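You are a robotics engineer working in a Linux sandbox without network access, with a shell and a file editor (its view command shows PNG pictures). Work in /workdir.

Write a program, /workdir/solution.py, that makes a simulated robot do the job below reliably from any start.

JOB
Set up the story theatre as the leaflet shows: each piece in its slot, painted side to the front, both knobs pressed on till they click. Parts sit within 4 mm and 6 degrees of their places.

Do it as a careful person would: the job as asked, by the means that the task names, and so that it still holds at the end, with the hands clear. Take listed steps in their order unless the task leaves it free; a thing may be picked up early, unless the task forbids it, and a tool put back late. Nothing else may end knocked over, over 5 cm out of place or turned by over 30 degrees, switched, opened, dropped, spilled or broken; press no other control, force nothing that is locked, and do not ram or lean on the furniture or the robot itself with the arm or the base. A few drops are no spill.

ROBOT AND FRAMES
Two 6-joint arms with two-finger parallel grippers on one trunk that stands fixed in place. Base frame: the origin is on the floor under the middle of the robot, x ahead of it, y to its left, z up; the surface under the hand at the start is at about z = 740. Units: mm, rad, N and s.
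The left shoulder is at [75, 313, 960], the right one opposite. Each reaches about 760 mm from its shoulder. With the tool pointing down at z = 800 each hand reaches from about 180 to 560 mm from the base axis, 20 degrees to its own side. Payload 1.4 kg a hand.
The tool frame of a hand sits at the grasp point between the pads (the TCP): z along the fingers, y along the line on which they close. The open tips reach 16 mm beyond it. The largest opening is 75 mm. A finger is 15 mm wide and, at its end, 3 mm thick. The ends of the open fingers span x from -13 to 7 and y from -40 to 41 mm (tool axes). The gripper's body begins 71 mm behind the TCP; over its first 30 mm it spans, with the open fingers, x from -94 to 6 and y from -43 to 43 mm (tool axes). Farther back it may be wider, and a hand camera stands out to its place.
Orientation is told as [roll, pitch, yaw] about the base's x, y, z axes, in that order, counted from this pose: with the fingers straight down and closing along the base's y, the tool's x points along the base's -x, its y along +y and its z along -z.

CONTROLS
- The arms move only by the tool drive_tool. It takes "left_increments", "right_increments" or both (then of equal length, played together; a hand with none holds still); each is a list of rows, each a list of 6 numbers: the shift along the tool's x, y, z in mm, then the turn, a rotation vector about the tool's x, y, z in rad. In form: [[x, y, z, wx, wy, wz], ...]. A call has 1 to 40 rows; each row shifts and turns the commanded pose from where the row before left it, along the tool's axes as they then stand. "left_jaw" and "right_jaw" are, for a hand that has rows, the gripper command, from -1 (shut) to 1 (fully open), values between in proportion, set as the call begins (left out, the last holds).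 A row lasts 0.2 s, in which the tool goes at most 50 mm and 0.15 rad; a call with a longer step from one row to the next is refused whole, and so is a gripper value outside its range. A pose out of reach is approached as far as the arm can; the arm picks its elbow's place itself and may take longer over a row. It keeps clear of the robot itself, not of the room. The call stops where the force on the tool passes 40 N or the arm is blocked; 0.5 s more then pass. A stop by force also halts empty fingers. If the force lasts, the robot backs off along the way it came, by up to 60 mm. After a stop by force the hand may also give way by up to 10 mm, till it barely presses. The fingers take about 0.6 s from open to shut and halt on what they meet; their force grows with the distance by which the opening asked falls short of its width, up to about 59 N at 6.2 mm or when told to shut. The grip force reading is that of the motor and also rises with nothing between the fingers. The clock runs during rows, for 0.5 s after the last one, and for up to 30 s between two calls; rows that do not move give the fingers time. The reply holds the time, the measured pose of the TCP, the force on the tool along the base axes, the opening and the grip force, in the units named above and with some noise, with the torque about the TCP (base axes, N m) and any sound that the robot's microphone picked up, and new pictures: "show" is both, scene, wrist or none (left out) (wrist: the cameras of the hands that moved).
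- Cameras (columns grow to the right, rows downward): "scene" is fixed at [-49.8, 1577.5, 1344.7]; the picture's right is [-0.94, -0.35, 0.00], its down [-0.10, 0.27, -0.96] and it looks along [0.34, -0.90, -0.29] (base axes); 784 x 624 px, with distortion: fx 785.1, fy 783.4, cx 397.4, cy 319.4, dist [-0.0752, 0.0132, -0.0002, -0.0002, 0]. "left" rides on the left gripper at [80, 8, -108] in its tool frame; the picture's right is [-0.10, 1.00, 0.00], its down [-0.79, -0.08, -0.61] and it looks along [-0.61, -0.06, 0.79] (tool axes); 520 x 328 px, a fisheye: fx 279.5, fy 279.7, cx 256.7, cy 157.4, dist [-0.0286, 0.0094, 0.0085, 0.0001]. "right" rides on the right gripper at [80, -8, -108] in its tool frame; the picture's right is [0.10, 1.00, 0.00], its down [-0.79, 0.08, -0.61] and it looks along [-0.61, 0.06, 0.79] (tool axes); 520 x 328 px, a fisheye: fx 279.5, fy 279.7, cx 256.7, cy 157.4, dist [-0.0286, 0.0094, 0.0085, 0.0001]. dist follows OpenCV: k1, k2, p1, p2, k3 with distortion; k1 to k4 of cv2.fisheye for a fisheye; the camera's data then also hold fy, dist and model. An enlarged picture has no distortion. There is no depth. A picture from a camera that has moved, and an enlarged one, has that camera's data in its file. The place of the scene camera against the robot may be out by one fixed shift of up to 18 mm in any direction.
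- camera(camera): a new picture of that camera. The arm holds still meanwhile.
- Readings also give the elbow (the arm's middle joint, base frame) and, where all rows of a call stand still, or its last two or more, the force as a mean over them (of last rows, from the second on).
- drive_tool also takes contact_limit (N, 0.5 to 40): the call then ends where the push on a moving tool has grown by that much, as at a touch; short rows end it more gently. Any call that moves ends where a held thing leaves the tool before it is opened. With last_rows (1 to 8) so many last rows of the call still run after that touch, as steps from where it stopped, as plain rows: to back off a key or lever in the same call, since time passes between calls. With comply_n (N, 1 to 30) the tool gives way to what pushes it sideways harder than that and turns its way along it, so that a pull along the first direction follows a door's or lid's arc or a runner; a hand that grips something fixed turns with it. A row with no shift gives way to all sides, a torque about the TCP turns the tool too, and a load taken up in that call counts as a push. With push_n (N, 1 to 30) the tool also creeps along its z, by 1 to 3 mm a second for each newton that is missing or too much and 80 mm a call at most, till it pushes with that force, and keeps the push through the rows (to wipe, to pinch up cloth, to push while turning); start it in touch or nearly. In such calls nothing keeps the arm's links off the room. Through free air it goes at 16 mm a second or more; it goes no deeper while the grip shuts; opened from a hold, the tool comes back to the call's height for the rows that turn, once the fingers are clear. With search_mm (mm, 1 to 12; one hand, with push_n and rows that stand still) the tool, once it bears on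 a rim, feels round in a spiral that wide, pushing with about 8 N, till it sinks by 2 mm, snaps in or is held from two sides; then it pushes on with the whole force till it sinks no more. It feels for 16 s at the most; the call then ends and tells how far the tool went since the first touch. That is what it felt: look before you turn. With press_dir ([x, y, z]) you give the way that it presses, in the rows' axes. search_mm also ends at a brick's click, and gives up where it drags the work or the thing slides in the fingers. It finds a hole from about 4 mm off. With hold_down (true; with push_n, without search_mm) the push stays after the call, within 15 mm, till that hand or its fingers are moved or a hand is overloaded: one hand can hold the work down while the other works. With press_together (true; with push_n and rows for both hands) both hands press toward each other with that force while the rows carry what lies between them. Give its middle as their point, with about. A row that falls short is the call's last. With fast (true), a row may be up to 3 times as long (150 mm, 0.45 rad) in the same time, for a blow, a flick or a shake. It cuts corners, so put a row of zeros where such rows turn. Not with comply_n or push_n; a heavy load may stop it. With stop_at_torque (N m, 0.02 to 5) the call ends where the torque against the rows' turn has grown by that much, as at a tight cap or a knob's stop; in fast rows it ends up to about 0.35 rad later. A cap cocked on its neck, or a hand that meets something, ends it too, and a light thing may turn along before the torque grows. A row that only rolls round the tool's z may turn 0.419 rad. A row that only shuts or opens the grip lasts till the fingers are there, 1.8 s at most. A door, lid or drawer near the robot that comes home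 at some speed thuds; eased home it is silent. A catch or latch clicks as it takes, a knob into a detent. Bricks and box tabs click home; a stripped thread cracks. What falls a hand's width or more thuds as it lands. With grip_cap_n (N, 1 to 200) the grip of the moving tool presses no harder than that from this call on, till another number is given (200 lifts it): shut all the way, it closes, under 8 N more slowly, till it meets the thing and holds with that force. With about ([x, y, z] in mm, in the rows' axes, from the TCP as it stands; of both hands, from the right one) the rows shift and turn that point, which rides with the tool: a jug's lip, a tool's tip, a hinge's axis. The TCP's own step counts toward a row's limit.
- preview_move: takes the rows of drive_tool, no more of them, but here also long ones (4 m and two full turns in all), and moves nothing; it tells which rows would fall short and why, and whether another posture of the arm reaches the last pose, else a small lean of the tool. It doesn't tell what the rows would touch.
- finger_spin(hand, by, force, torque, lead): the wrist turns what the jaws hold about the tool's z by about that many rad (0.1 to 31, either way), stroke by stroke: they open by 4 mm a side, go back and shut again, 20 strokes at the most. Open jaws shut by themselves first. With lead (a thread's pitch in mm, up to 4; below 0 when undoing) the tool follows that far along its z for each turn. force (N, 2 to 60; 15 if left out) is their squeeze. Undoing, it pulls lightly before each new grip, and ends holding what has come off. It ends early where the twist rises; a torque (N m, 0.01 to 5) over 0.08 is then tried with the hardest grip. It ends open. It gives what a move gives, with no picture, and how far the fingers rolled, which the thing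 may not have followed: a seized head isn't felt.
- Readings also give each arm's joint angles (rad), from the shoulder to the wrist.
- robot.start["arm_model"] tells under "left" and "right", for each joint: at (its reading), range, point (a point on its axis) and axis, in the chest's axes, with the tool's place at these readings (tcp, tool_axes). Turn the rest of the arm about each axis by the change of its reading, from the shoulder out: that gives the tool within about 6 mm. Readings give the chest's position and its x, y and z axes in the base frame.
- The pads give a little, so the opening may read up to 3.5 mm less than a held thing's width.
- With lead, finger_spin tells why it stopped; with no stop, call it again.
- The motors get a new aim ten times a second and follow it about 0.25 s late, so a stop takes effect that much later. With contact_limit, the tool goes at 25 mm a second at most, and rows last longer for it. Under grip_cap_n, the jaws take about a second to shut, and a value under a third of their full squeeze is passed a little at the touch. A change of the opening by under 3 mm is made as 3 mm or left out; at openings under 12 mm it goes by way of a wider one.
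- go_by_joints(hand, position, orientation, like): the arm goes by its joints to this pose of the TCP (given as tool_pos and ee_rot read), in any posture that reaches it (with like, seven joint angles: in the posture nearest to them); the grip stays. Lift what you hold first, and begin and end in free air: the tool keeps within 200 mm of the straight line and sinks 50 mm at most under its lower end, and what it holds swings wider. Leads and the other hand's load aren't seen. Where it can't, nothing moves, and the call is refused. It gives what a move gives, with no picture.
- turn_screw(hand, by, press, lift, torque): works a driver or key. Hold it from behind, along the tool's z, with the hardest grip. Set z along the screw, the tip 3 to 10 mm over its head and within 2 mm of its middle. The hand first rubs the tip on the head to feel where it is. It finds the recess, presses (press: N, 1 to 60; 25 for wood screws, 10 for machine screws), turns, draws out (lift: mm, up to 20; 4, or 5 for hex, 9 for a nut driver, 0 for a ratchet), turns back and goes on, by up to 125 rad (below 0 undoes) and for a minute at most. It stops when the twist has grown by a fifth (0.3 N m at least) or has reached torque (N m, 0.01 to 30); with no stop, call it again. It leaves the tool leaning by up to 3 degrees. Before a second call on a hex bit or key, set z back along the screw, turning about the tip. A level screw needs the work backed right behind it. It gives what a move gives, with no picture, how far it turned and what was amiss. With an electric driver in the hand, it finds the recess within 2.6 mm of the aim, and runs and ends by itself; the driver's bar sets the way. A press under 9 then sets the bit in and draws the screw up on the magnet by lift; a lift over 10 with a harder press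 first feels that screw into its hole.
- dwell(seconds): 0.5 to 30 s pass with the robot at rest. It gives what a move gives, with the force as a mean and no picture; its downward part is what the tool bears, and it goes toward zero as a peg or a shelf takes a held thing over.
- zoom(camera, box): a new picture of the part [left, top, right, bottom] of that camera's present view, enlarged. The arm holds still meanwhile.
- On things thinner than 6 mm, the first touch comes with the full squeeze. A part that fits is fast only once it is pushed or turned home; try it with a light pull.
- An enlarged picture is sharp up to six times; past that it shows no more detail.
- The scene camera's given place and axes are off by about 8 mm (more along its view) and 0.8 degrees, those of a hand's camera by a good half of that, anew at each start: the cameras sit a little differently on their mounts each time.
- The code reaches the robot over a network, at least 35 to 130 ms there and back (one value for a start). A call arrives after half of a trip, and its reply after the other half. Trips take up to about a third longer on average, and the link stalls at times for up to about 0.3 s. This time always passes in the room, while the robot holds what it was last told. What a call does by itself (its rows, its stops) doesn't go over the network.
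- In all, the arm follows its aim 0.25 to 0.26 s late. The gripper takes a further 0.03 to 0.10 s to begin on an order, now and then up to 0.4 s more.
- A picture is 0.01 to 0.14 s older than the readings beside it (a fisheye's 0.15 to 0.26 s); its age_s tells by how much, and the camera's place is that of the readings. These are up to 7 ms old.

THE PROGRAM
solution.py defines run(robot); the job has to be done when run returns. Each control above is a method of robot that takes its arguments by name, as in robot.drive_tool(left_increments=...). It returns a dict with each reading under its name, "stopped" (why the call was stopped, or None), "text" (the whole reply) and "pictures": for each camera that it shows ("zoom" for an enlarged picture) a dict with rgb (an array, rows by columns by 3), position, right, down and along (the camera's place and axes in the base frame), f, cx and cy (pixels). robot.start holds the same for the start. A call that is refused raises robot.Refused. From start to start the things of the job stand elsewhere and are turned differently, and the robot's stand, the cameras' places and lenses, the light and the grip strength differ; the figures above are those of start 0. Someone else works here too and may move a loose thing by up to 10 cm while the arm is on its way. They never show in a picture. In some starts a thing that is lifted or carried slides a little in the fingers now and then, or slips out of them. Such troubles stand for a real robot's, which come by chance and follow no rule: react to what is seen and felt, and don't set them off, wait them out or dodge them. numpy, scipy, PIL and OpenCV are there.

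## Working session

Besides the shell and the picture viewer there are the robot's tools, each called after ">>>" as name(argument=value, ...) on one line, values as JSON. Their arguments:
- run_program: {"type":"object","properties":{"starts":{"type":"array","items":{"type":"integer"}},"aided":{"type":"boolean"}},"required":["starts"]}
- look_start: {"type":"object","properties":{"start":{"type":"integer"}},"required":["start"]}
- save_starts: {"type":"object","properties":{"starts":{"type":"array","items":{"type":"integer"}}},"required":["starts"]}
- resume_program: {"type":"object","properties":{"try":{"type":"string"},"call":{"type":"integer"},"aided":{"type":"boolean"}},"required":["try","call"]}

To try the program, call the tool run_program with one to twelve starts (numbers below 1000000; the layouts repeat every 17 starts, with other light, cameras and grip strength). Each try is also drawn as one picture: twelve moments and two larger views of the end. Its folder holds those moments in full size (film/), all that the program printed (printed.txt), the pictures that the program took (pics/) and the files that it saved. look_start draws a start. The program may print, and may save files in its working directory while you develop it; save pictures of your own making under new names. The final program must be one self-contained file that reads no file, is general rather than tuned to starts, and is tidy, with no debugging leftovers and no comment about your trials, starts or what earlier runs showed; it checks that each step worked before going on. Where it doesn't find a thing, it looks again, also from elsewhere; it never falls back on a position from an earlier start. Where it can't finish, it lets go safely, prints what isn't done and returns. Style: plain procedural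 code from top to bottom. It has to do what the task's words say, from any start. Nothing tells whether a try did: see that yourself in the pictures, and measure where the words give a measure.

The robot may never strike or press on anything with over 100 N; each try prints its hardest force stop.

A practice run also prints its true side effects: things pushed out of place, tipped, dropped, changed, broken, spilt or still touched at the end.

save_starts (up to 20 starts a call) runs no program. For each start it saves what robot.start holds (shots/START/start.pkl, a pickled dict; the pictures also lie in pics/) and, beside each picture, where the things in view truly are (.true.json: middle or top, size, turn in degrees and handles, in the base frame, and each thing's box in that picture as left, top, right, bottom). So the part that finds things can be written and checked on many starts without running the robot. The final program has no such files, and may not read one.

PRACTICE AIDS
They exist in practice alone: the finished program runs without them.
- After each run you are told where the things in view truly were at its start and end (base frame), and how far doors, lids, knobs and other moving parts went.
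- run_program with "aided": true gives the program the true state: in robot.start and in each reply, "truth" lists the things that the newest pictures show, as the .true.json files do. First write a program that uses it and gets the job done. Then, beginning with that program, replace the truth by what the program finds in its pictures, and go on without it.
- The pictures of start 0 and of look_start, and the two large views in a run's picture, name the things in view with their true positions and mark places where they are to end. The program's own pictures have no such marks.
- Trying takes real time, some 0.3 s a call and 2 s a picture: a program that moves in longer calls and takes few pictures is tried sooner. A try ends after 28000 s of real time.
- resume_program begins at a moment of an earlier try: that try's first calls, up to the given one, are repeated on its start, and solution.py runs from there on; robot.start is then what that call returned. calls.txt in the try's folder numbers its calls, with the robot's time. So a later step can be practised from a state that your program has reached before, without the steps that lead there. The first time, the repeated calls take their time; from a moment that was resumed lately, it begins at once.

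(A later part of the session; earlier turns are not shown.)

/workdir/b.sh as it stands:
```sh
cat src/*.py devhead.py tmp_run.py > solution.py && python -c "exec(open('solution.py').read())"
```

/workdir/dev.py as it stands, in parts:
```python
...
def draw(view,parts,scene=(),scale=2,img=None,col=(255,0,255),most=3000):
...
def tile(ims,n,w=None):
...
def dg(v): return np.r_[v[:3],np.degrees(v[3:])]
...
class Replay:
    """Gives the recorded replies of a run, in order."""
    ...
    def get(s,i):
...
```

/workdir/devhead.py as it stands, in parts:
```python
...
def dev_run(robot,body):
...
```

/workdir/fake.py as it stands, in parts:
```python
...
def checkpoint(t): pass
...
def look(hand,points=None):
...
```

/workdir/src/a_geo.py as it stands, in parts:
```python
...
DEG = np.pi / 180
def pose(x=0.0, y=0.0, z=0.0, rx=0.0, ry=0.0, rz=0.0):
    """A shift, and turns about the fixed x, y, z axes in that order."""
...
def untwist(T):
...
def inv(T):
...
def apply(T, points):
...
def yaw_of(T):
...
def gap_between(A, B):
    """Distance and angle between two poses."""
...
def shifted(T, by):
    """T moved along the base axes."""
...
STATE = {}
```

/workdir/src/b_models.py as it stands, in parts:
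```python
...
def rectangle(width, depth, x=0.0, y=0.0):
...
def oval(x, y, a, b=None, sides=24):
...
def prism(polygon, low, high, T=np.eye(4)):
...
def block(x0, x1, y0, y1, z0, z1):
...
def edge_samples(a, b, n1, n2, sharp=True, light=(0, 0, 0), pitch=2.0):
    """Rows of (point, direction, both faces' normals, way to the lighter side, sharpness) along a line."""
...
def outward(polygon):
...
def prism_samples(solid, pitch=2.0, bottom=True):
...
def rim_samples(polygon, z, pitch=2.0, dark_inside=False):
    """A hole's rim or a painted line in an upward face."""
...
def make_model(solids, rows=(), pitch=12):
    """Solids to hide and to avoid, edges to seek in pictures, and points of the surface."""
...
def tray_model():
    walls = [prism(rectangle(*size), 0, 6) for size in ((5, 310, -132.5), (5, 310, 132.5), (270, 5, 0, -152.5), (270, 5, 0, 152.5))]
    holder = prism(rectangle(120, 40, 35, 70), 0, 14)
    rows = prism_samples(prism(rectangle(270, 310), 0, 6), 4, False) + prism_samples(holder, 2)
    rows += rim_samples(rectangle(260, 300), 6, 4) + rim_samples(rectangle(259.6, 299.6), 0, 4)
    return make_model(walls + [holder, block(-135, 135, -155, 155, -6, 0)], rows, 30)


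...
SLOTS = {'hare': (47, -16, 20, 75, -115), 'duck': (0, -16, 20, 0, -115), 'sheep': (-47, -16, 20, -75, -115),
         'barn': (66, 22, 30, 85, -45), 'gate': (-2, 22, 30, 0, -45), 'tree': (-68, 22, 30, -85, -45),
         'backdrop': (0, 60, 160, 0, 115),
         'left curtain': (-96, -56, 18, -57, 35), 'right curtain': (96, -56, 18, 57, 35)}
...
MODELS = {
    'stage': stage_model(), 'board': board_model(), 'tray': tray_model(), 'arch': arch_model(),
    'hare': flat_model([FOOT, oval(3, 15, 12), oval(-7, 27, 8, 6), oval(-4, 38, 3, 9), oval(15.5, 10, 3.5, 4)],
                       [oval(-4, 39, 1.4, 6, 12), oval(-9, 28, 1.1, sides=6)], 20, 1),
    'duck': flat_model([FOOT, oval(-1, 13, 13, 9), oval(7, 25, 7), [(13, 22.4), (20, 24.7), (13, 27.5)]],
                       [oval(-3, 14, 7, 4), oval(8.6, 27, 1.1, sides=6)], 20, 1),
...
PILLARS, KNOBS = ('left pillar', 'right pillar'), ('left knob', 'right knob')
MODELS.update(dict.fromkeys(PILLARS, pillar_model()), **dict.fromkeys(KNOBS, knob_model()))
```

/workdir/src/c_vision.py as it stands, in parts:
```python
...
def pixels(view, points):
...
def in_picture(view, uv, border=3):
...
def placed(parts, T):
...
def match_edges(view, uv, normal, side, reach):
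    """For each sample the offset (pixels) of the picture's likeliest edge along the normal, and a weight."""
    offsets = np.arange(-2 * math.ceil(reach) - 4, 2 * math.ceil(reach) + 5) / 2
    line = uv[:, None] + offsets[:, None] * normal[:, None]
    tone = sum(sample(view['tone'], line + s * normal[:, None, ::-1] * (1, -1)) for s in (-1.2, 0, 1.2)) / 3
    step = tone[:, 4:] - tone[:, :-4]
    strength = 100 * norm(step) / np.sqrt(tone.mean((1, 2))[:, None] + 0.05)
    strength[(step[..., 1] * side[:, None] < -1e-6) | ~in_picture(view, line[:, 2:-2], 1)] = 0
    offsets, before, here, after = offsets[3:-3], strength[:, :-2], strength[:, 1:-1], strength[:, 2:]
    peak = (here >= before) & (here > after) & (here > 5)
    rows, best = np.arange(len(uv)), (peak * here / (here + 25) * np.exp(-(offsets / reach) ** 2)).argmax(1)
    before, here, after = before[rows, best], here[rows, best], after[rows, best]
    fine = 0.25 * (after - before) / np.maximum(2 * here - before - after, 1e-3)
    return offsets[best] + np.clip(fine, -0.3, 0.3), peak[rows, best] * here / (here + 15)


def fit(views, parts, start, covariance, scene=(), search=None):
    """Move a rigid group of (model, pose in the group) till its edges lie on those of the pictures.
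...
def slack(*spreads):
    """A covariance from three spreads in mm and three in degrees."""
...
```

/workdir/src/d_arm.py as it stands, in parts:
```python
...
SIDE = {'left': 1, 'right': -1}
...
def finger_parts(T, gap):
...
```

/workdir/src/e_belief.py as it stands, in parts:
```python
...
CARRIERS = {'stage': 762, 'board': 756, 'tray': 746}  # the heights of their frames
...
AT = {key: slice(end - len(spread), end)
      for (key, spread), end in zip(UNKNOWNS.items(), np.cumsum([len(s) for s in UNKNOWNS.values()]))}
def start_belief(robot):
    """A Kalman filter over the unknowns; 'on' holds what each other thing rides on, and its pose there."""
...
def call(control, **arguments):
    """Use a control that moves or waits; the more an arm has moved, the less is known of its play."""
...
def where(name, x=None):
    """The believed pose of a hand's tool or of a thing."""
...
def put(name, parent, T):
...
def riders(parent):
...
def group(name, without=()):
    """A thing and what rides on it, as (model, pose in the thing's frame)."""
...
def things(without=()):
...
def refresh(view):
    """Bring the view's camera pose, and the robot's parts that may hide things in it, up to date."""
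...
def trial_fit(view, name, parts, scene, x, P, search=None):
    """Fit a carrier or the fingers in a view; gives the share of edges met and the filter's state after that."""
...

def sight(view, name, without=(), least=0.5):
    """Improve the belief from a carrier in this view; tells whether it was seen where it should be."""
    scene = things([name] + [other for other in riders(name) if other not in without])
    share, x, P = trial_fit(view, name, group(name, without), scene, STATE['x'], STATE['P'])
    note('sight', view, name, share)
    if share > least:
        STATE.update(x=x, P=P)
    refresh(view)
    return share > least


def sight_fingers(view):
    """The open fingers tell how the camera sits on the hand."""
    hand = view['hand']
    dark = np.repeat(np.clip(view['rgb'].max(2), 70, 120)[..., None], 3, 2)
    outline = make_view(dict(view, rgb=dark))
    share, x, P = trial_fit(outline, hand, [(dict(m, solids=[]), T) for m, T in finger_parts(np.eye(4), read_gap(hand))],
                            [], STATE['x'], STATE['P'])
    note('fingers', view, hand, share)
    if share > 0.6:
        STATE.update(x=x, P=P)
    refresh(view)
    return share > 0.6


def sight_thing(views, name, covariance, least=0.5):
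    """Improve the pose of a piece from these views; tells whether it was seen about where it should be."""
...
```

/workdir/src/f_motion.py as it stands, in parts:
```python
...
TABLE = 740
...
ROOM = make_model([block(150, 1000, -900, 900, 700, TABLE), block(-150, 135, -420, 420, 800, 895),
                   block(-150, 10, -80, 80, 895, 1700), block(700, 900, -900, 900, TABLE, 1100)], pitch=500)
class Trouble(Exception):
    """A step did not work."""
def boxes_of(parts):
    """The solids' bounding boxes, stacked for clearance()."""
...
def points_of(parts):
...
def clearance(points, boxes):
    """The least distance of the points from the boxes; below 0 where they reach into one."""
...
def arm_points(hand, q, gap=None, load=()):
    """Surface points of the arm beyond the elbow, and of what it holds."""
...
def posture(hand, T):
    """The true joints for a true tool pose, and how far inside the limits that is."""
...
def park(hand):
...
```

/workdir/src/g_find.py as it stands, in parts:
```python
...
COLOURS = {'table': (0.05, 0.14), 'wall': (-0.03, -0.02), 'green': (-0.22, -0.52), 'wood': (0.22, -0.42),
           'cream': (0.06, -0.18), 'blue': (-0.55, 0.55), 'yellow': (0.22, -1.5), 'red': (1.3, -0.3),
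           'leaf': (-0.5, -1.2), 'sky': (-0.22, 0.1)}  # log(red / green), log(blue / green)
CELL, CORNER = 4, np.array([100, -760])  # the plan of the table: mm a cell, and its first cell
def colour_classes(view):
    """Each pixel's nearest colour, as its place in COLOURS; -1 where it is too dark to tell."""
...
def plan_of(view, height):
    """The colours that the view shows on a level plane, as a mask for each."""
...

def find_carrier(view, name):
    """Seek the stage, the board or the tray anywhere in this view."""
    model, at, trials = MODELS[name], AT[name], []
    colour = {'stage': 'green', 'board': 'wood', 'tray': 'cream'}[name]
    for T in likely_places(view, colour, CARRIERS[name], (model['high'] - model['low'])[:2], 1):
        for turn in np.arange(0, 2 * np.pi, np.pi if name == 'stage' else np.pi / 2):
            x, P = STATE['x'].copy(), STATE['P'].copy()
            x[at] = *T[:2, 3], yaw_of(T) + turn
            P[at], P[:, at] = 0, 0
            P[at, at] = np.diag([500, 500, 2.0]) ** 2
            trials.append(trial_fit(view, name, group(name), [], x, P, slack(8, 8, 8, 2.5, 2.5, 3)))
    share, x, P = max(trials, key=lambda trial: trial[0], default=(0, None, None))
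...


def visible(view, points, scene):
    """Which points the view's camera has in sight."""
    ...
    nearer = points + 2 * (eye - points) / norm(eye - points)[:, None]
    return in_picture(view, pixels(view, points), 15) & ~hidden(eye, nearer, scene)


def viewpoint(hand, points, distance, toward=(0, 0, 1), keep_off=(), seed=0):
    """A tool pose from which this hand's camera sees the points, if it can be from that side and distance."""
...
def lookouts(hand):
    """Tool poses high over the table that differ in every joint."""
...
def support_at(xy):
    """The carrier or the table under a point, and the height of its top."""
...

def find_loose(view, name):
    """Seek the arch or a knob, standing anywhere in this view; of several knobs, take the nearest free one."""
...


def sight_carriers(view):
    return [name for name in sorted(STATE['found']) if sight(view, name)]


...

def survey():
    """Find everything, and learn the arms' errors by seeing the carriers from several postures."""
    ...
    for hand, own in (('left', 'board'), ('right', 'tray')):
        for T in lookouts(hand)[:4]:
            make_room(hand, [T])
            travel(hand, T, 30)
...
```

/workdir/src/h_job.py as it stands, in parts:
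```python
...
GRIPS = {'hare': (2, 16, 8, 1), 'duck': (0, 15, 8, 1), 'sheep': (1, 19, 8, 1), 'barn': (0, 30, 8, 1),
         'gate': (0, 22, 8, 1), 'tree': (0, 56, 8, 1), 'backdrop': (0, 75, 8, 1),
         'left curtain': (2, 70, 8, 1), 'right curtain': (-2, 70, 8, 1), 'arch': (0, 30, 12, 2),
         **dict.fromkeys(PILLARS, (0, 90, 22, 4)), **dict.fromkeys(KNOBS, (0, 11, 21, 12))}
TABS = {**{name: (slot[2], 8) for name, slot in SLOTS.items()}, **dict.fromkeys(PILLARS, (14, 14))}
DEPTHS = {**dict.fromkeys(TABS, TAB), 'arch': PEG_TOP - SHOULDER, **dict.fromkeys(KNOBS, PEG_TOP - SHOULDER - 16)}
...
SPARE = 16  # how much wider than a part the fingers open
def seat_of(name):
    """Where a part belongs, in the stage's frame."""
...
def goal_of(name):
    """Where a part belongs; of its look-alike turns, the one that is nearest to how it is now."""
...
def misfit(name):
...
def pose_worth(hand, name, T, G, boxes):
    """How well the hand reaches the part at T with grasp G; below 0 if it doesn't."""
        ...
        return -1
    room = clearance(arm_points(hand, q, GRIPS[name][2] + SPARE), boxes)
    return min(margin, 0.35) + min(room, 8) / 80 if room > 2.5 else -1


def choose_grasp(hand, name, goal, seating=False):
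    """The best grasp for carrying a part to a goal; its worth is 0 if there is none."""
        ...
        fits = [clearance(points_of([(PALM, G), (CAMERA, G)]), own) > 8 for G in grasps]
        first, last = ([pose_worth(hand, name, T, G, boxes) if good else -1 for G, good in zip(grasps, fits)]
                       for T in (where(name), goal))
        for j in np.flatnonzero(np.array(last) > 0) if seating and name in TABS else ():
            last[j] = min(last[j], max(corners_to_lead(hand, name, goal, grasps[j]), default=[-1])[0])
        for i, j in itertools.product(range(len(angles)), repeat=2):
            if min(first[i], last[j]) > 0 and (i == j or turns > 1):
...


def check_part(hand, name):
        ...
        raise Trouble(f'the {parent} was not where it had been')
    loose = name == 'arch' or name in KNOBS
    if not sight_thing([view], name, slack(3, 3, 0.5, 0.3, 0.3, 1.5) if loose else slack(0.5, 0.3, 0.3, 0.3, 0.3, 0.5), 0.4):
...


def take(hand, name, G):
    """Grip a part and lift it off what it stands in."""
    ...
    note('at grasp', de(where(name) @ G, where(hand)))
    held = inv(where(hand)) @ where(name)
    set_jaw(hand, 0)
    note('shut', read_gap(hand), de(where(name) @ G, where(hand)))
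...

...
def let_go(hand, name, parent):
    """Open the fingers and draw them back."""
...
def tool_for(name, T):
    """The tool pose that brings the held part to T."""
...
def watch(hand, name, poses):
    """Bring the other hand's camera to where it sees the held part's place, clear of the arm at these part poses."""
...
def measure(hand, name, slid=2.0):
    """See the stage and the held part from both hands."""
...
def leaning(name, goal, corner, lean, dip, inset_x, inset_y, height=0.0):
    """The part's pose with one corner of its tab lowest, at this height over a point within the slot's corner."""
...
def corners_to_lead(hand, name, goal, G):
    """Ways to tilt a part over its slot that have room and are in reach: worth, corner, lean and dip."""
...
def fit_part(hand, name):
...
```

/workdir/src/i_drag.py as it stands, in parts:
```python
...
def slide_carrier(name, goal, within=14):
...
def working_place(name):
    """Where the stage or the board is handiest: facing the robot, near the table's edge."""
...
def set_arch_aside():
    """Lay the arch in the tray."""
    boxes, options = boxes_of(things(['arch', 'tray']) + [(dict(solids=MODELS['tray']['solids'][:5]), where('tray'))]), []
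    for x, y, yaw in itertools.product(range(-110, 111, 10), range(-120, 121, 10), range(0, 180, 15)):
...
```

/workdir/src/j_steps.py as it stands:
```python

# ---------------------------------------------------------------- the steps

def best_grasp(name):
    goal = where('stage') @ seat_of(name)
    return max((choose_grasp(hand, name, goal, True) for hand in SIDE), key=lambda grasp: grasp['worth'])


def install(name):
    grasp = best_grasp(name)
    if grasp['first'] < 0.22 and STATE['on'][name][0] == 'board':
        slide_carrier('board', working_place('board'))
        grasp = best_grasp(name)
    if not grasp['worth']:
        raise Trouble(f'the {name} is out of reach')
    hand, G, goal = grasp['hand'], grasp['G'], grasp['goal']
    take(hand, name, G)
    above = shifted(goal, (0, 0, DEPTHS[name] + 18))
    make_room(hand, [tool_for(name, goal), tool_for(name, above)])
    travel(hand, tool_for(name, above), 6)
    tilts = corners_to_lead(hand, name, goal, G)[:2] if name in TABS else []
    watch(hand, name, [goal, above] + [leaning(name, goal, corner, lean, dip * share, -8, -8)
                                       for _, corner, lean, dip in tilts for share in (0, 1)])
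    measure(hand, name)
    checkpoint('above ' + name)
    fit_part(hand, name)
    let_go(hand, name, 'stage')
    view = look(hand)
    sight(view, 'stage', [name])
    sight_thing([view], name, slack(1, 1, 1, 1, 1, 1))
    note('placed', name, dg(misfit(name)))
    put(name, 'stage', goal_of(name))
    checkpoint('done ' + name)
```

View /workdir/v/a.png

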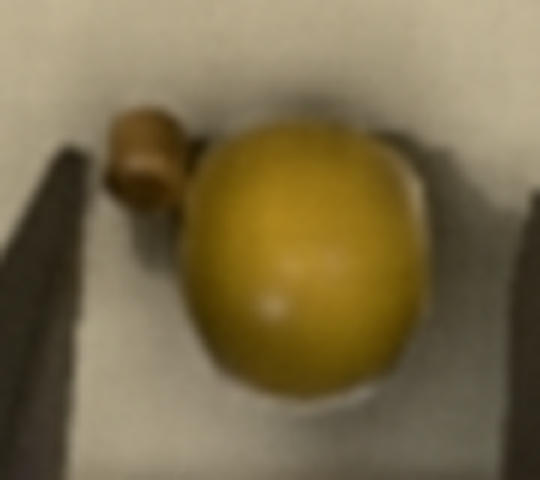

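```bash
cd /workdir && python - <<'EOF'
s=open('src/b_models.py').read()
s=s.replace('''    return make_model(walls + [holder, block(-135, 135, -155, 155, -6, 0)], rows, 30)''','''    pegs = [prism(oval(x, -70, 3.5, sides=8), 0, 7) for x in (-5, 75)]
    return make_model(walls + pegs + [holder, block(-135, 135, -155, 155, -6, 0)], rows, 30)''')
s=s.replace("MODELS.update(dict.fromkeys(PILLARS","LOOSE = {'arch': 'blue', **dict.fromkeys(KNOBS, 'yellow')}  # parts that may stand anywhere, and their colours\nMODELS.update(dict.fromkeys(PILLARS")
open('src/b_models.py','w').write(s)

s=open('src/e_belief.py').read()
a=s.index('def sight(view'); b=s.index('def sight_fingers')
s=s[:a]+'''def sight(view, name, without=()):
    """Improve the belief from a carrier in this view; tells whether it was seen about where it should be."""
    fixed = [other for other in riders(name) if other not in without and other not in LOOSE]
    parts, scene = group(name, set(riders(name)) - set(fixed)), things([name] + fixed)
    share, x, P = trial_fit(view, name, parts, scene, STATE['x'], STATE['P'])
    if share < 0.72:
        wider = STATE['P'].copy()
        wider[AT[name], AT[name]] += np.diag([10, 10, 3 * DEG]) ** 2
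        other = trial_fit(view, name, parts, scene, STATE['x'], wider)
        note('wider', view, name, share, other[0], (other[1] - x)[AT[name]])
        if other[0] > max(share + 0.08, 0.62):
            share, x, P = other
    note('sight', view, name, share)
    if share > 0.5:
        STATE.update(x=x, P=P)
    refresh(view)
    return share > 0.5


'''+s[b:]
open('src/e_belief.py','w').write(s)

s=open('src/g_find.py').read()
a=s.index('def find_loose'); b=s.index('def sight_carriers')
s=s[:a]+'''def loose_fit(view, name, guess, spread):
    """Fit the arch or a knob, standing near a guess; gives how well its edges and its colour are met, and the pose."""
    guess = pose(*guess[:2, 3], support_at(guess[:2, 3])[1], rz=yaw_of(guess))
    T, share, _ = fit([view], group(name), guess, slack(*spread, 0.7, 0.3, 0.3, 3), things([name]))
    model = MODELS[name]
    body = apply(T, 0.85 * model['points'] + 0.15 * (model['low'] + model['high']) / 2)
    seen = visible(view, body, things([name]) + placed(view['robot'], view['T']))
    u, v = np.int32(pixels(view, body[seen]) + 0.5).T
    coloured = np.sum(colour_classes(view)[v, u] == list(COLOURS).index(LOOSE[name])) / max(seen.sum(), 0.6 * len(body))
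    note('loose', view, name, share, coloured, seen.mean(), T[:3, 3])
    return share * min(coloured / 0.7, 1), T


def find_loose(view, name):
    """Seek the arch or a knob where it was, then anywhere in this view."""
    refresh(view)
    found = [loose_fit(view, name, where(name), (3, 3))] if name in STATE['on'] else []
    if not found or found[0][0] < 0.8:
        mask = cv2.morphologyEx(np.uint8(plan_of(view, 760)[LOOSE[name]]), cv2.MORPH_CLOSE, np.ones((3, 3), np.uint8))
        count, labels = cv2.connectedComponents(mask)
        for label in range(1, count):
            cells = np.float32(CORNER + CELL * np.argwhere(labels == label)[:, ::-1])
            middle, size, turn = cv2.minAreaRect(cells)
            if (150 < max(size) < 330 and min(size) < 90) if name == 'arch' else (8 < min(size) and max(size) < 50):
                guess = pose(*middle, rz=(turn + 90 * (size[1] > size[0])) * DEG)
                found.append(loose_fit(view, name, guess, (8 + max(270 - max(size), 0) / 2 * (name == 'arch'), 8)))
    others = [where(other) for other in KNOBS if other != name and other in STATE['on']]
    found = [(share, T) for share, T in found if share > 0.6 and all(gap_between(T, other)[0] > 15 for other in others)]
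    if found:
        T = max(found, key=lambda option: option[0])[1]
        put(name, support_at(T[:2, 3])[0], T)
    return bool(found)


'''+s[b:]
s=s.replace('''                    find_carrier(view, name)
        find_table_edge(view)
    for name in ('arch', *KNOBS):
        find_loose(view, name)
    for name in (*CARRIERS, 'arch', *KNOBS):''','''                    find_carrier(view, name)
            if own in STATE['found']:
                find_table_edge(view)
            for name in LOOSE if 'tray' in STATE['found'] else ():
                find_loose(view, name)
    for name in (*CARRIERS, *LOOSE):''')
open('src/g_find.py','w').write(s)

s=open('src/h_job.py').read()
s=s.replace('''    room = clearance(arm_points(hand, q, GRIPS[name][2] + SPARE), boxes)
''','''    closing = points_of([part for spare in (0, SPARE / 2) for part in finger_parts(poses[0], GRIPS[name][2] + spare)])
    room = clearance(np.r_[arm_points(hand, q, GRIPS[name][2] + SPARE), closing], boxes)
''')
a=s.index('    loose = name =='); b=s.index('def take')
s=s[:a]+'''    before = where(name)
    if not (find_loose(view, name) if name in LOOSE else sight_thing([view], name, slack(0.5, 0.3, 0.3, 0.3, 0.3, 0.5), 0.4)):
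        del STATE['on'][name]
        seek(name)
        raise Trouble(f'the {name} was not where it had been')
    step = 2 * np.pi / GRIPS[name][3]
    put(name, STATE['on'][name][0], where(name) @ pose(rz=step * round(yaw_of(inv(where(name)) @ before) / step)))
    if gap_between(before, where(name))[0] > 7:
        raise Trouble(f'the {name} has been moved')


'''+s[b:]
open('src/h_job.py','w').write(s)
s=open('src/i_drag.py').read()
s=s.replace("solids'][:5]","solids'][:-1]")
open('src/i_drag.py','w').write(s)
EOF
cat > t5.py <<'EOF'
exec(open('dev.py').read())
import sys
def de(A,B): return dg(untwist(inv(A)@B))
def note(*a):
    if a[0] in('loose','wider'): print(' ',a[0],a[1]['hand'],*[np.round(x,2) if isinstance(x,float) else x for x in a[2:]])
_fte=find_table_edge
def find_table_edge(view):
    old=STATE.pop('edge',None);_fte(view)
    print('  edge',np.round(STATE.get('edge',0),2))
    if 'edge' not in STATE and old: STATE['edge']=old
def make_room(*a): pass
def travel(hand,T,w):
    R=STATE['robot']
    while R.rec[R.i][0]=='drive_tool': call('drive_tool')
def seek(n): print('SEEK',n);raise Trouble
for d in sys.argv[1:]:
    print(d);STATE.clear();start_belief(Replay('runs/'+d))
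    try: survey()
    except Trouble: pass
EOF
python t5.py 018_start1 018_start12 018_start8 016_start7 015_start11 2>&1 | cut -c1-100
```

```text
018_start1
  edge 0
  edge 0
  wider left stage 0.0 0.0 [0. 0. 0.]
  edge 0
  edge 0
  edge 0
  loose right arch 0.85 0.73 0.68 [ 368.16 -344.29  746.13]
  edge 0
  loose right arch 0.0 0.0 0.0 [ 358.47 -349.52  746.  ]
  edge 0
  loose right arch 0.8 0.83 1.0 [ 359.01 -348.98  745.96]
  loose right left knob 0.93 0.81 1.0 [ 275.68 -409.37  746.07]
  loose right right knob 0.93 0.37 0.33 [ 275.68 -409.37  746.07]
  edge 0
  loose right arch 0.78 0.75 0.94 [ 356.68 -349.72  746.  ]
  loose right arch 0.8 0.75 0.94 [ 356.98 -349.78  745.99]
  loose right left knob 1.0 0.0 0.0 [ 273.97 -409.75  746.02]
  loose right left knob 1.0 0.0 0.0 [ 273.99 -409.74  746.01]
  loose right right knob 1.0 0.0 0.0 [ 273.99 -409.74  746.01]
SEEK right knob
018_start12
  edge [284.   0.]
  edge [288.   0.]
  edge 0
  edge [288.   0.]
  edge [288.   0.]
  loose right arch 0.95 0.57 1.0 [ 533.69 -299.21  746.  ]
  loose right left knob 1.0 0.53 1.0 [ 475.08 -436.21  746.03]
  loose right right knob 1.0 0.37 0.47 [ 475.08 -436.21  746.03]
  edge [291.29  -0.01]
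  loose right arch 0.68 0.65 0.61 [ 538.71 -291.95  745.95]
  loose right arch 0.66 0.66 0.61 [ 538.4  -291.84  746.  ]
  loose right left knob 0.0 0.0 0.0 [ 482.8  -431.75  746.  ]
  wider right tray 0.7 0.79 [ 5.49 -0.22 -0.01]
  edge 0
  loose right arch 0.62 0.71 0.81 [ 540.09 -294.15  745.87]
  loose right arch 0.66 0.72 0.81 [ 540.01 -294.    745.93]
  loose right left knob 0.88 0.56 1.0 [ 482.93 -432.26  745.88]
  loose right left knob 0.96 0.56 1.0 [ 482.44 -432.22  746.03]
  loose right left knob 1.0 0.58 1.0 [ 477.89 -376.49  746.06]
  loose right right knob 0.96 0.56 1.0 [ 482.44 -432.22  746.03]
  loose right right knob 1.0 0.19 0.33 [ 477.89 -376.49  746.06]
  edge [296.   0.]
  loose right arch 0.66 0.46 1.0 [ 538.77 -295.47  745.93]
  loose right arch 0.7 0.46 1.0 [ 538.63 -295.43  745.94]
  loose right left knob 1.0 0.47 1.0 [ 476.98 -377.02  746.04]
  loose right left knob 1.0 0.19 0.33 [ 481.46 -433.15  746.04]
  loose right left knob 1.0 0.5 1.0 [ 476.91 -377.08  746.07]
  loose right right knob 1.0 0.42 1.0 [ 481.49 -433.09  746.02]
  loose right right knob 1.0 0.42 1.0 [ 481.46 -433.15  746.04]
  loose right right knob 1.0 0.19 0.33 [ 476.91 -377.07  746.06]
018_start8
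  edge [319.95  -0.1 ]
  edge [292.   0.]
  edge 0
  edge [288.   0.]
  edge 0
  loose right arch 0.88 0.81 1.0 [386.95 -34.61 739.87]
  loose right left knob 1.0 0.61 1.0 [ 429.73 -404.89  746.07]
  loose right left knob 1.0 0.56 1.0 [ 413.43 -319.94  746.07]
  loose right right knob 1.0 0.19 0.33 [ 429.73 -404.89  746.07]
  loose right right knob 1.0 0.56 1.0 [ 413.43 -319.94  746.07]
  edge [288.   0.]
  loose right arch 0.74 0.85 1.0 [386.54 -35.3  739.93]
  loose right arch 0.74 0.86 1.0 [386.53 -35.37 739.96]
  loose right left knob 0.0 0.0 0.0 [ 429.03 -405.57  746.  ]
  loose right right knob 0.0 0.0 0.0 [ 412.79 -320.61  746.  ]
  edge 0
  loose right arch 0.0 0.0 0.0 [386.53 -35.37 740.  ]
  loose right left knob 0.88 0.5 1.0 [ 428.98 -405.01  746.02]
  loose right left knob 0.88 0.47 1.0 [ 428.97 -404.96  746.05]
  loose right left knob 1.0 0.23 0.33 [ 412.53 -320.32  746.05]
  loose right right knob 1.0 0.44 1.0 [ 412.53 -320.34  746.04]
  loose right right knob 0.88 0.28 0.44 [ 428.97 -404.96  746.05]
  loose right right knob 1.0 0.44 1.0 [ 412.48 -320.32  746.05]
  edge [292.   0.]
  loose right arch 0.79 0.75 1.0 [386.14 -35.5  739.87]
  loose right arch 0.8 0.75 1.0 [386.11 -35.66 739.93]
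  loose right left knob 1.0 0.5 1.0 [ 428.08 -406.26  746.03]
  loose right left knob 1.0 0.53 1.0 [ 428.05 -406.3   746.04]
  loose right right knob 0.96 0.47 1.0 [ 411.97 -320.76  746.05]
  loose right right knob 1.0 0.19 0.33 [ 428.05 -406.3   746.04]
016_start7
  edge 0
  edge [184.   0.]
  edge 0
  edge [180.   0.]
  edge 0
  loose right arch 0.74 0.7 0.95 [ 437.89 -172.62  745.94]
  loose right left knob 0.89 0.42 1.0 [ 374.96 -293.79  746.04]
  loose right right knob 0.89 0.42 1.0 [ 374.96 -293.79  746.04]
  edge 0
  loose right arch 0.73 0.6 0.9 [ 433.21 -175.32  745.98]
  loose right arch 0.7 0.6 0.9 [ 433.48 -175.27  745.95]
  edge 0
  loose right arch 0.83 0.68 0.76 [ 433.44 -175.48  746.1 ]
  loose right left knob 0.94 0.56 1.0 [ 368.75 -295.93  746.06]
  loose right left knob 0.92 0.53 1.0 [ 369.51 -255.75  746.05]
  loose right right knob 0.94 0.28 0.33 [ 368.73 -295.92  746.06]
  loose right right knob 0.92 0.53 1.0 [ 369.51 -255.75  746.05]
  edge 0
  loose right arch 0.86 0.69 0.74 [ 432.64 -175.33  745.9 ]
  loose right left knob 0.93 0.44 1.0 [ 368.32 -295.71  746.03]
  loose right right knob 1.0 0.47 1.0 [ 369.08 -255.14  746.02]
015_start11
  edge 0
  edge [304.   0.]
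  edge 0
  edge [308.   0.]
  edge [308.   0.]
  loose right arch 0.89 0.77 0.66 [ 564.2  -131.48  745.85]
  loose right left knob 1.0 0.53 0.94 [ 459.12 -263.19  746.05]
  loose right left knob 0.96 0.58 1.0 [ 478.55 -185.95  746.04]
  loose right right knob 1.0 0.53 0.94 [ 459.12 -263.19  746.05]
  loose right right knob 0.96 0.37 0.5 [ 478.55 -185.95  746.04]
  edge [301.95   0.01]
  loose right arch 0.86 0.82 1.0 [ 559.22 -135.31  745.69]
  loose right left knob 1.0 0.61 1.0 [ 473.41 -189.52  745.95]
  loose right right knob 0.0 0.0 0.0 [ 455.23 -265.12  746.  ]
  loose right right knob 1.0 0.51 0.5 [ 472.81 -189.68  746.06]
  wider right tray 0.68 0.87 [ 6.36  2.6  -0.01]
  edge 0
  loose right arch 0.8 0.76 0.93 [ 561.63 -134.1   745.83]
  loose right left knob 1.0 0.58 1.0 [ 475.8  -189.23  745.97]
  loose right right knob 1.0 0.64 1.0 [ 456.   -266.99  745.92]
  edge [300.   0.]
  loose right arch 0.85 0.23 0.21 [ 561.01 -135.58  745.91]
  loose right left knob 0.0 0.0 0.0 [ 475.79 -190.14  746.  ]
  loose right right knob 1.0 0.58 1.0 [ 455.79 -267.68  746.  ]
```

```bash
cd /workdir && cat > t6.py <<'EOF'
exec(open('t5.py').read().split("for d in sys.argv")[0])
IM=[]
_s=sight
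def sight(view,name,without=()):
    r=_s(view,name,without)
    if name=='tray':
        print('tray',r,STATE['x'][AT['tray']])
        uv=pixels(view,apply(where('tray'),MODELS['tray']['points']));lo=np.maximum(uv.min(0)-8,0).astype(int)*3;hi=(uv.max(0)+8).astype(int)*3
        IM.append(draw(view,placed(group('tray',LOOSE),where('tray')),scale=3,most=500)[lo[1]:hi[1],lo[0]:hi[0]])
    return r
def note(*a):
    if a[0] in('sight','wider','find'): print(' ',a[0],a[1]['hand'],*[np.round(x,2) if isinstance(x,float) else x for x in a[2:]])
STATE.clear();start_belief(Replay('runs/'+sys.argv[1]))
try: survey()
except Trouble: pass
cv2.imwrite('v/a.png',tile(IM[:2],2))
EOF
python t6.py 018_start12 | grep -v edge
```

```text
  find left board [0.51, 0.38, 0.95, 0.39]
  find left stage [0.98, 0.46]
  sight left board 0.96
  sight left stage 0.99
  sight left board 0.92
  sight left stage 1.0
  sight left board 0.92
  sight left stage 0.99
  find right tray [0.54, 0.45, 0.8, 0.47]
  sight right stage 1.0
  sight right tray 0.78
tray True [ 541.45 -373.67    4.81]
  sight right stage 1.0
  wider right tray 0.7 0.79 [ 5.49 -0.22 -0.01]
  sight right tray 0.79
tray True [ 548.89 -373.52    4.81]
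  sight right stage 1.0
  sight right tray 0.81
tray True [ 547.21 -373.91    4.81]
  sight right stage 0.99
```

View /workdir/v/a.png

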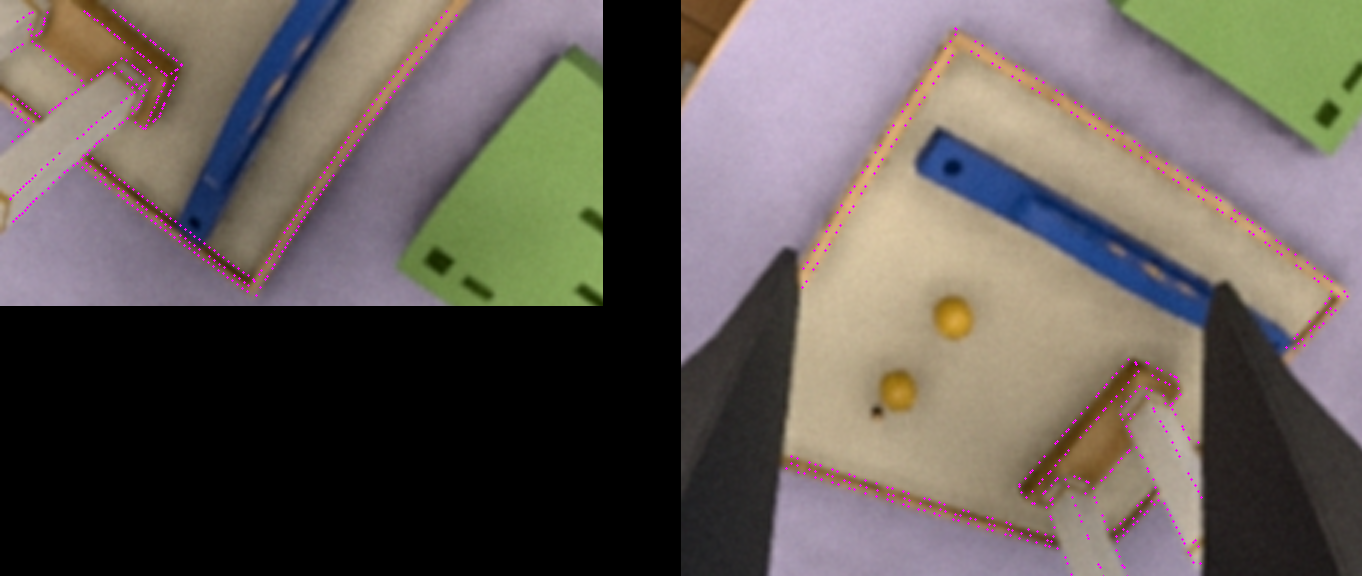

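```bash
cd /workdir && python - <<'EOF'
s=open('src/b_models.py').read()
s=s.replace('''    rows = prism_samples(prism(rectangle(270, 310), 0, 6), 4, False) + prism_samples(holder, 2)
    rows += rim_samples(rectangle(260, 300), 6, 4) + rim_samples(rectangle(259.6, 299.6), 0, 4)
''','''    rows = prism_samples(holder, 2)
    for rim in (rectangle(270, 310), rectangle(260, 300)[::-1]):
        for a, b, n in zip(rim, np.roll(rim, -1, 0), outward(rim)):
            rows += edge_samples([*a, 6], [*b, 6], (0, 0, 1), n, False, 0.1 * n, 3)
            rows += edge_samples([*a, 0.1], [*b, 0.1], n, n, True, 0.1 * n, 3)
''')
open('src/b_models.py','w').write(s)
s=open('src/c_vision.py').read()
s=s.replace("step[..., 1] * side","step[..., 2] * side")
open('src/c_vision.py','w').write(s)
s=open('src/g_find.py').read()
s=s.replace("coloured / 0.7","coloured / 0.4")
s=s.replace("return in_picture(view, pixels(view, points), 15)","return in_picture(view, pixels(view, points), 8)")
open('src/g_find.py','w').write(s)
EOF
for d in 018_start12 018_start1 018_start8 016_start7 015_start11 015_start27 015_start37; do python t6.py $d | grep "tray\|wider\|board" | tr '\n' ' ' | sed 's/sight//g; s/right tray//g; s/left board//g;s/tray True//g;s/  */ /g'; echo; done
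```

```text
 find [0.51, 0.39, 0.95, 0.38] 0.96 0.92 0.91 find [0.57, 0.48, 0.79, 0.51] 0.78 [ 545.78 -374.27 4.81] 0.88 [ 550.1 -371.97 4.82] 0.83 [ 549.66 -372.88 4.82] 
 find [0.32, 0.33, 0.3, 0.93] 0.89 0.92 wider left stage 0.0 0.0 [-0. -0. -0.] 0.86 find [0.35, 0.89, 0.39, 0.49] wider 0.0 0.0 [-0. -0. -0.] 0.0 tray False [ 354.27 -422.22 4.53] find [] 0.74 [ 344.13 -427.37 4.52] 0.93 [ 341.81 -429.45 4.52] 
 find [0.47, 0.37, 0.87, 0.37] 0.95 0.91 0.9 find [0.46, 0.35, 0.89, 0.37] 0.86 [ 482.42 -325. 4.73] 0.9 [ 483.51 -323.8 4.74] 0.84 [ 481.78 -324.98 4.74] 
 find [0.33, 0.25, 0.93, 0.29] 1.0 0.92 0.93 find [0.48, 0.55, 0.42, 0.83] 0.75 [ 441.18 -254.04 4.79] 0.77 [ 440.49 -254.18 4.79] 0.82 [ 440.35 -254.01 4.79] 
 find [0.38, 0.35, 0.94, 0.38] 0.99 0.92 0.95 find [0.5, 0.42, 0.86, 0.61] 0.89 [ 544.61 -212.78 4.46] 0.9 [ 544.89 -212.4 4.47] 0.81 [ 544.33 -212.65 4.47] 
 find [0.27, 0.27, 0.91, 0.24] 0.97 0.9 0.94 find [0.42, 0.35, 0.87, 0.34] 0.9 [ 413.77 -201.81 4.75] 0.9 [ 413.68 -201.51 4.75] wider right stage 0.0 0.0 [-0. -0. 0.] 0.81 [ 412.74 -202.3 4.75] 
 find [0.36, 0.35, 0.95, 0.29] 0.92 0.89 wider left stage 0.0 0.0 [0. 0. 0.] 0.96 find [0.25, 0.9, 0.35, 0.42] 0.76 [ 334.29 -274.25 4.67] 0.78 [ 337.19 -274.18 4.68] wider right stage 0.0 0.0 [-0. -0. 0.] 0.81 [ 336.24 -275.21 4.67] 
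```

```bash
cd /workdir && python - <<'EOF'
s=open('src/g_find.py').read()
a=s.index('def seek'); b=s.index('def survey')
s=s[:a]+'''def search_views(near):
    """Pictures of the table round a point, if one is given, and then of all of it."""
    hands = sorted(SIDE, key=lambda hand: (bool(riders(hand)), near is not None and near[1] * SIDE[hand] < 0))
    places = [] if near is None else [(hands[0], 0), (hands[0], 1), (hands[1], 2)]
    for hand, index in places + [(hand, index) for index in (3, 7, 6, 8, 4, 5) for hand in hands]:
        try:
            if index < 3:
                around = np.c_[oval(*near[:2], 110, sides=12), np.full(12, TABLE + 25)]
                T = viewpoint(hand, around, 330, (-0.3, 0.5 * index * SIDE[hand], 1), seed=index)
            else:
                T = lookouts(hand)[index - 3]
            make_room(hand, [T])
            travel(hand, T, 30)
        except Trouble:
            continue
        yield look(hand)


def seek(name, near=None):
    """Look from one place after another till the thing is found."""
    for view in search_views(where(name)[:2, 3] if name in STATE['found'] else near):
        for carrier in sorted(STATE['found'] - {name}):
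            sight(view, carrier)
        if find_carrier(view, name) if name in CARRIERS else find_loose(view, name):
            return
    raise Trouble(f'the {name} is nowhere to be seen')


'''+s[b:]
s=s.replace('''        for T in lookouts(hand)[:4]:
''','''        for index, T in enumerate(lookouts(hand)[:4]):
''').replace("if own in STATE['found']:\n","if index and own in STATE['found']:\n")
s=s.replace('''            seek(name)
    STATE.setdefault''','''            seek(name, apply(where('tray'), (0, -40, 0)) if name in LOOSE else None)
    STATE.setdefault''')
open('src/g_find.py','w').write(s)

s=open('src/h_job.py').read()
s=s.replace('''        del STATE['on'][name]
        seek(name)''','''        del STATE['on'][name]
        seek(name, before[:2, 3])''')
s=s.replace('''def choose_grasp(''','''def seating_worth(hand, name, T, G, boxes):
    """As pose_worth, but the part must also have room to be tilted into its slot."""
    worth = pose_worth(hand, name, T, G, boxes)
    return min(worth, max(corners_to_lead(hand, name, T, G), default=[-1])[0]) if worth > 0 and name in TABS else worth


def choose_grasp(''')
s=s.replace('''        first, last = ([pose_worth(hand, name, T, G, boxes) if good else -1 for G, good in zip(grasps, fits)]
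                       for T in (where(name), goal))
        for j in np.flatnonzero(np.array(last) > 0) if seating and name in TABS else ():
            last[j] = min(last[j], max(corners_to_lead(hand, name, goal, grasps[j]), default=[-1])[0])
''','''        first, last = ([rate(hand, name, T, G, boxes) if good else -1 for G, good in zip(grasps, fits)]
                       for T, rate in ((where(name), pose_worth), (goal, seating_worth if seating else pose_worth)))
''')
s=s.replace("    held = inv(where(hand)) @ where(name)\n","")
open('src/h_job.py','w').write(s)

open('src/j_steps.py','w').write('''

# ---------------------------------------------------------------- the steps

def best_grasp(name):
    goal = where('stage') @ seat_of(name)
    return max((choose_grasp(hand, name, goal, True) for hand in SIDE if not riders(hand)), key=lambda grasp: grasp['worth'])


def fetch(name):
    """Take a part with a hand that can also seat it."""
    grasp = best_grasp(name)
    if grasp['first'] < 0.22 and STATE['on'][name][0] == 'board' and name in SLOTS:
        slide_carrier('board', working_place('board'))
        grasp = best_grasp(name)
    if not grasp['worth']:
        raise Trouble(f'the {name} is out of reach')
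    take(grasp['hand'], name, grasp['G'])


def handiest_goal(hand, name):
    """Of the held part's look-alike turns in its place, the one that the hand reaches best."""
    G, turns, boxes = inv(STATE['on'][name][1]), GRIPS[name][3], boxes_of(things([name]) + [(ROOM, np.eye(4))])
    goals = [where('stage') @ seat_of(name) @ pose(rz=2 * np.pi * i / turns) for i in range(turns)]
    return max(goals, key=lambda T: (seating_worth(hand, name, T, G, boxes) - 0.01 * gap_between(T, where(name))[1] +
                                     0.1 * posture(hand, T @ G)[1]))


def install(name):
    """Carry a part to the stage, fit it, let go, and see that it sits in its place."""
    if STATE['on'][name][0] not in SIDE:
        fetch(name)
    hand = STATE['on'][name][0]
    goal = handiest_goal(hand, name)
    above = shifted(goal, (0, 0, DEPTHS[name] + 18))
    make_room(hand, [tool_for(name, goal), tool_for(name, above)])
    travel(hand, tool_for(name, above), 6)
    tilts = corners_to_lead(hand, name, goal, inv(STATE['on'][name][1]))[:2] if name in TABS else []
    watch(hand, name, [goal, above] + [leaning(name, goal, corner, lean, dip * share, -8, -8)
                                       for _, corner, lean, dip in tilts for share in (0, 1)])
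    measure(hand, name)
    checkpoint('above ' + name)
    fit_part(hand, name)
    let_go(hand, name, 'stage')
    view = look(hand)
    sight(view, 'stage', [name])
    sight_thing([view], name, slack(1, 1, 1, 1, 1, 1))
    note('placed', name, dg(misfit(name)))
    put(name, 'stage', goal_of(name))
    checkpoint('done ' + name)


def attempt(step, *arguments):
    """Do a step, and try it again after trouble."""
    for left in range(4, -1, -1):
        try:
            return step(*arguments)
        except Trouble as trouble:
            note('TROUBLE', trouble)
            if not left or 'slipped' in str(trouble):
                raise
''')
EOF
cat > tmp_run.py <<'EOF'


def body(robot):
    start_belief(robot)
    attempt(survey)
    attempt(bring_stage)
    for name in (*PILLARS, 'arch', *KNOBS[::-1]):
        attempt(install, name)
    for hand in SIDE:
        park(hand)


def run(robot):
    dev_run(robot, body)
EOF
sh b.sh; time python t2.py "[12]"
```

```text
Traceback (most recent call last):
  File "/workdir/t2.py", line 14, in <module>
    OUT.append(''.join(x[:2] for x in name.split()));install(name)
                                                     ~~~~~~~^^^^^^
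  File "/workdir/src/j_steps.py", line 32, in install
    fetch(name)
    ~~~~~^^^^^^
  File "/workdir/src/j_steps.py", line 18, in fetch
    take(grasp['hand'], name, grasp['G'])
    ~~~~^^^^^^^^^^^^^^^^^^^^^^^^^^^^^^^^^
  File "/workdir/src/h_job.py", line 110, in take
    check_part(hand, name)
    ~~~~~~~~~~^^^^^^^^^^^^
  File "/workdir/src/h_job.py", line 95, in check_part
    if not (find_loose(view, name) if name in LOOSE else sight_thing([view], name, slack(0.5, 0.3, 0.3, 0.3, 0.3, 0.5), 0.4)):
            ~~~~~~~~~~^^^^^^^^^^^^
  File "/workdir/src/g_find.py", line 155, in find_loose
    refresh(view)
    ~~~~~~~^^^^^^
  File "/workdir/src/e_belief.py", line 103, in refresh
    view['T'] = camera_pose(view)
                ~~~~~~~~~~~^^^^^^
  File "/workdir/src/e_belief.py", line 57, in camera_pose
    return correction(view['hand'], view['joints'], x) @ view['read'] @ twist(x[AT[view['hand'], 'camera']])
                                    ~~~~^^^^^^^^^^
KeyError: 'joints'

real	0m15.134s
user	0m16.283s
sys	0m0.044s
```

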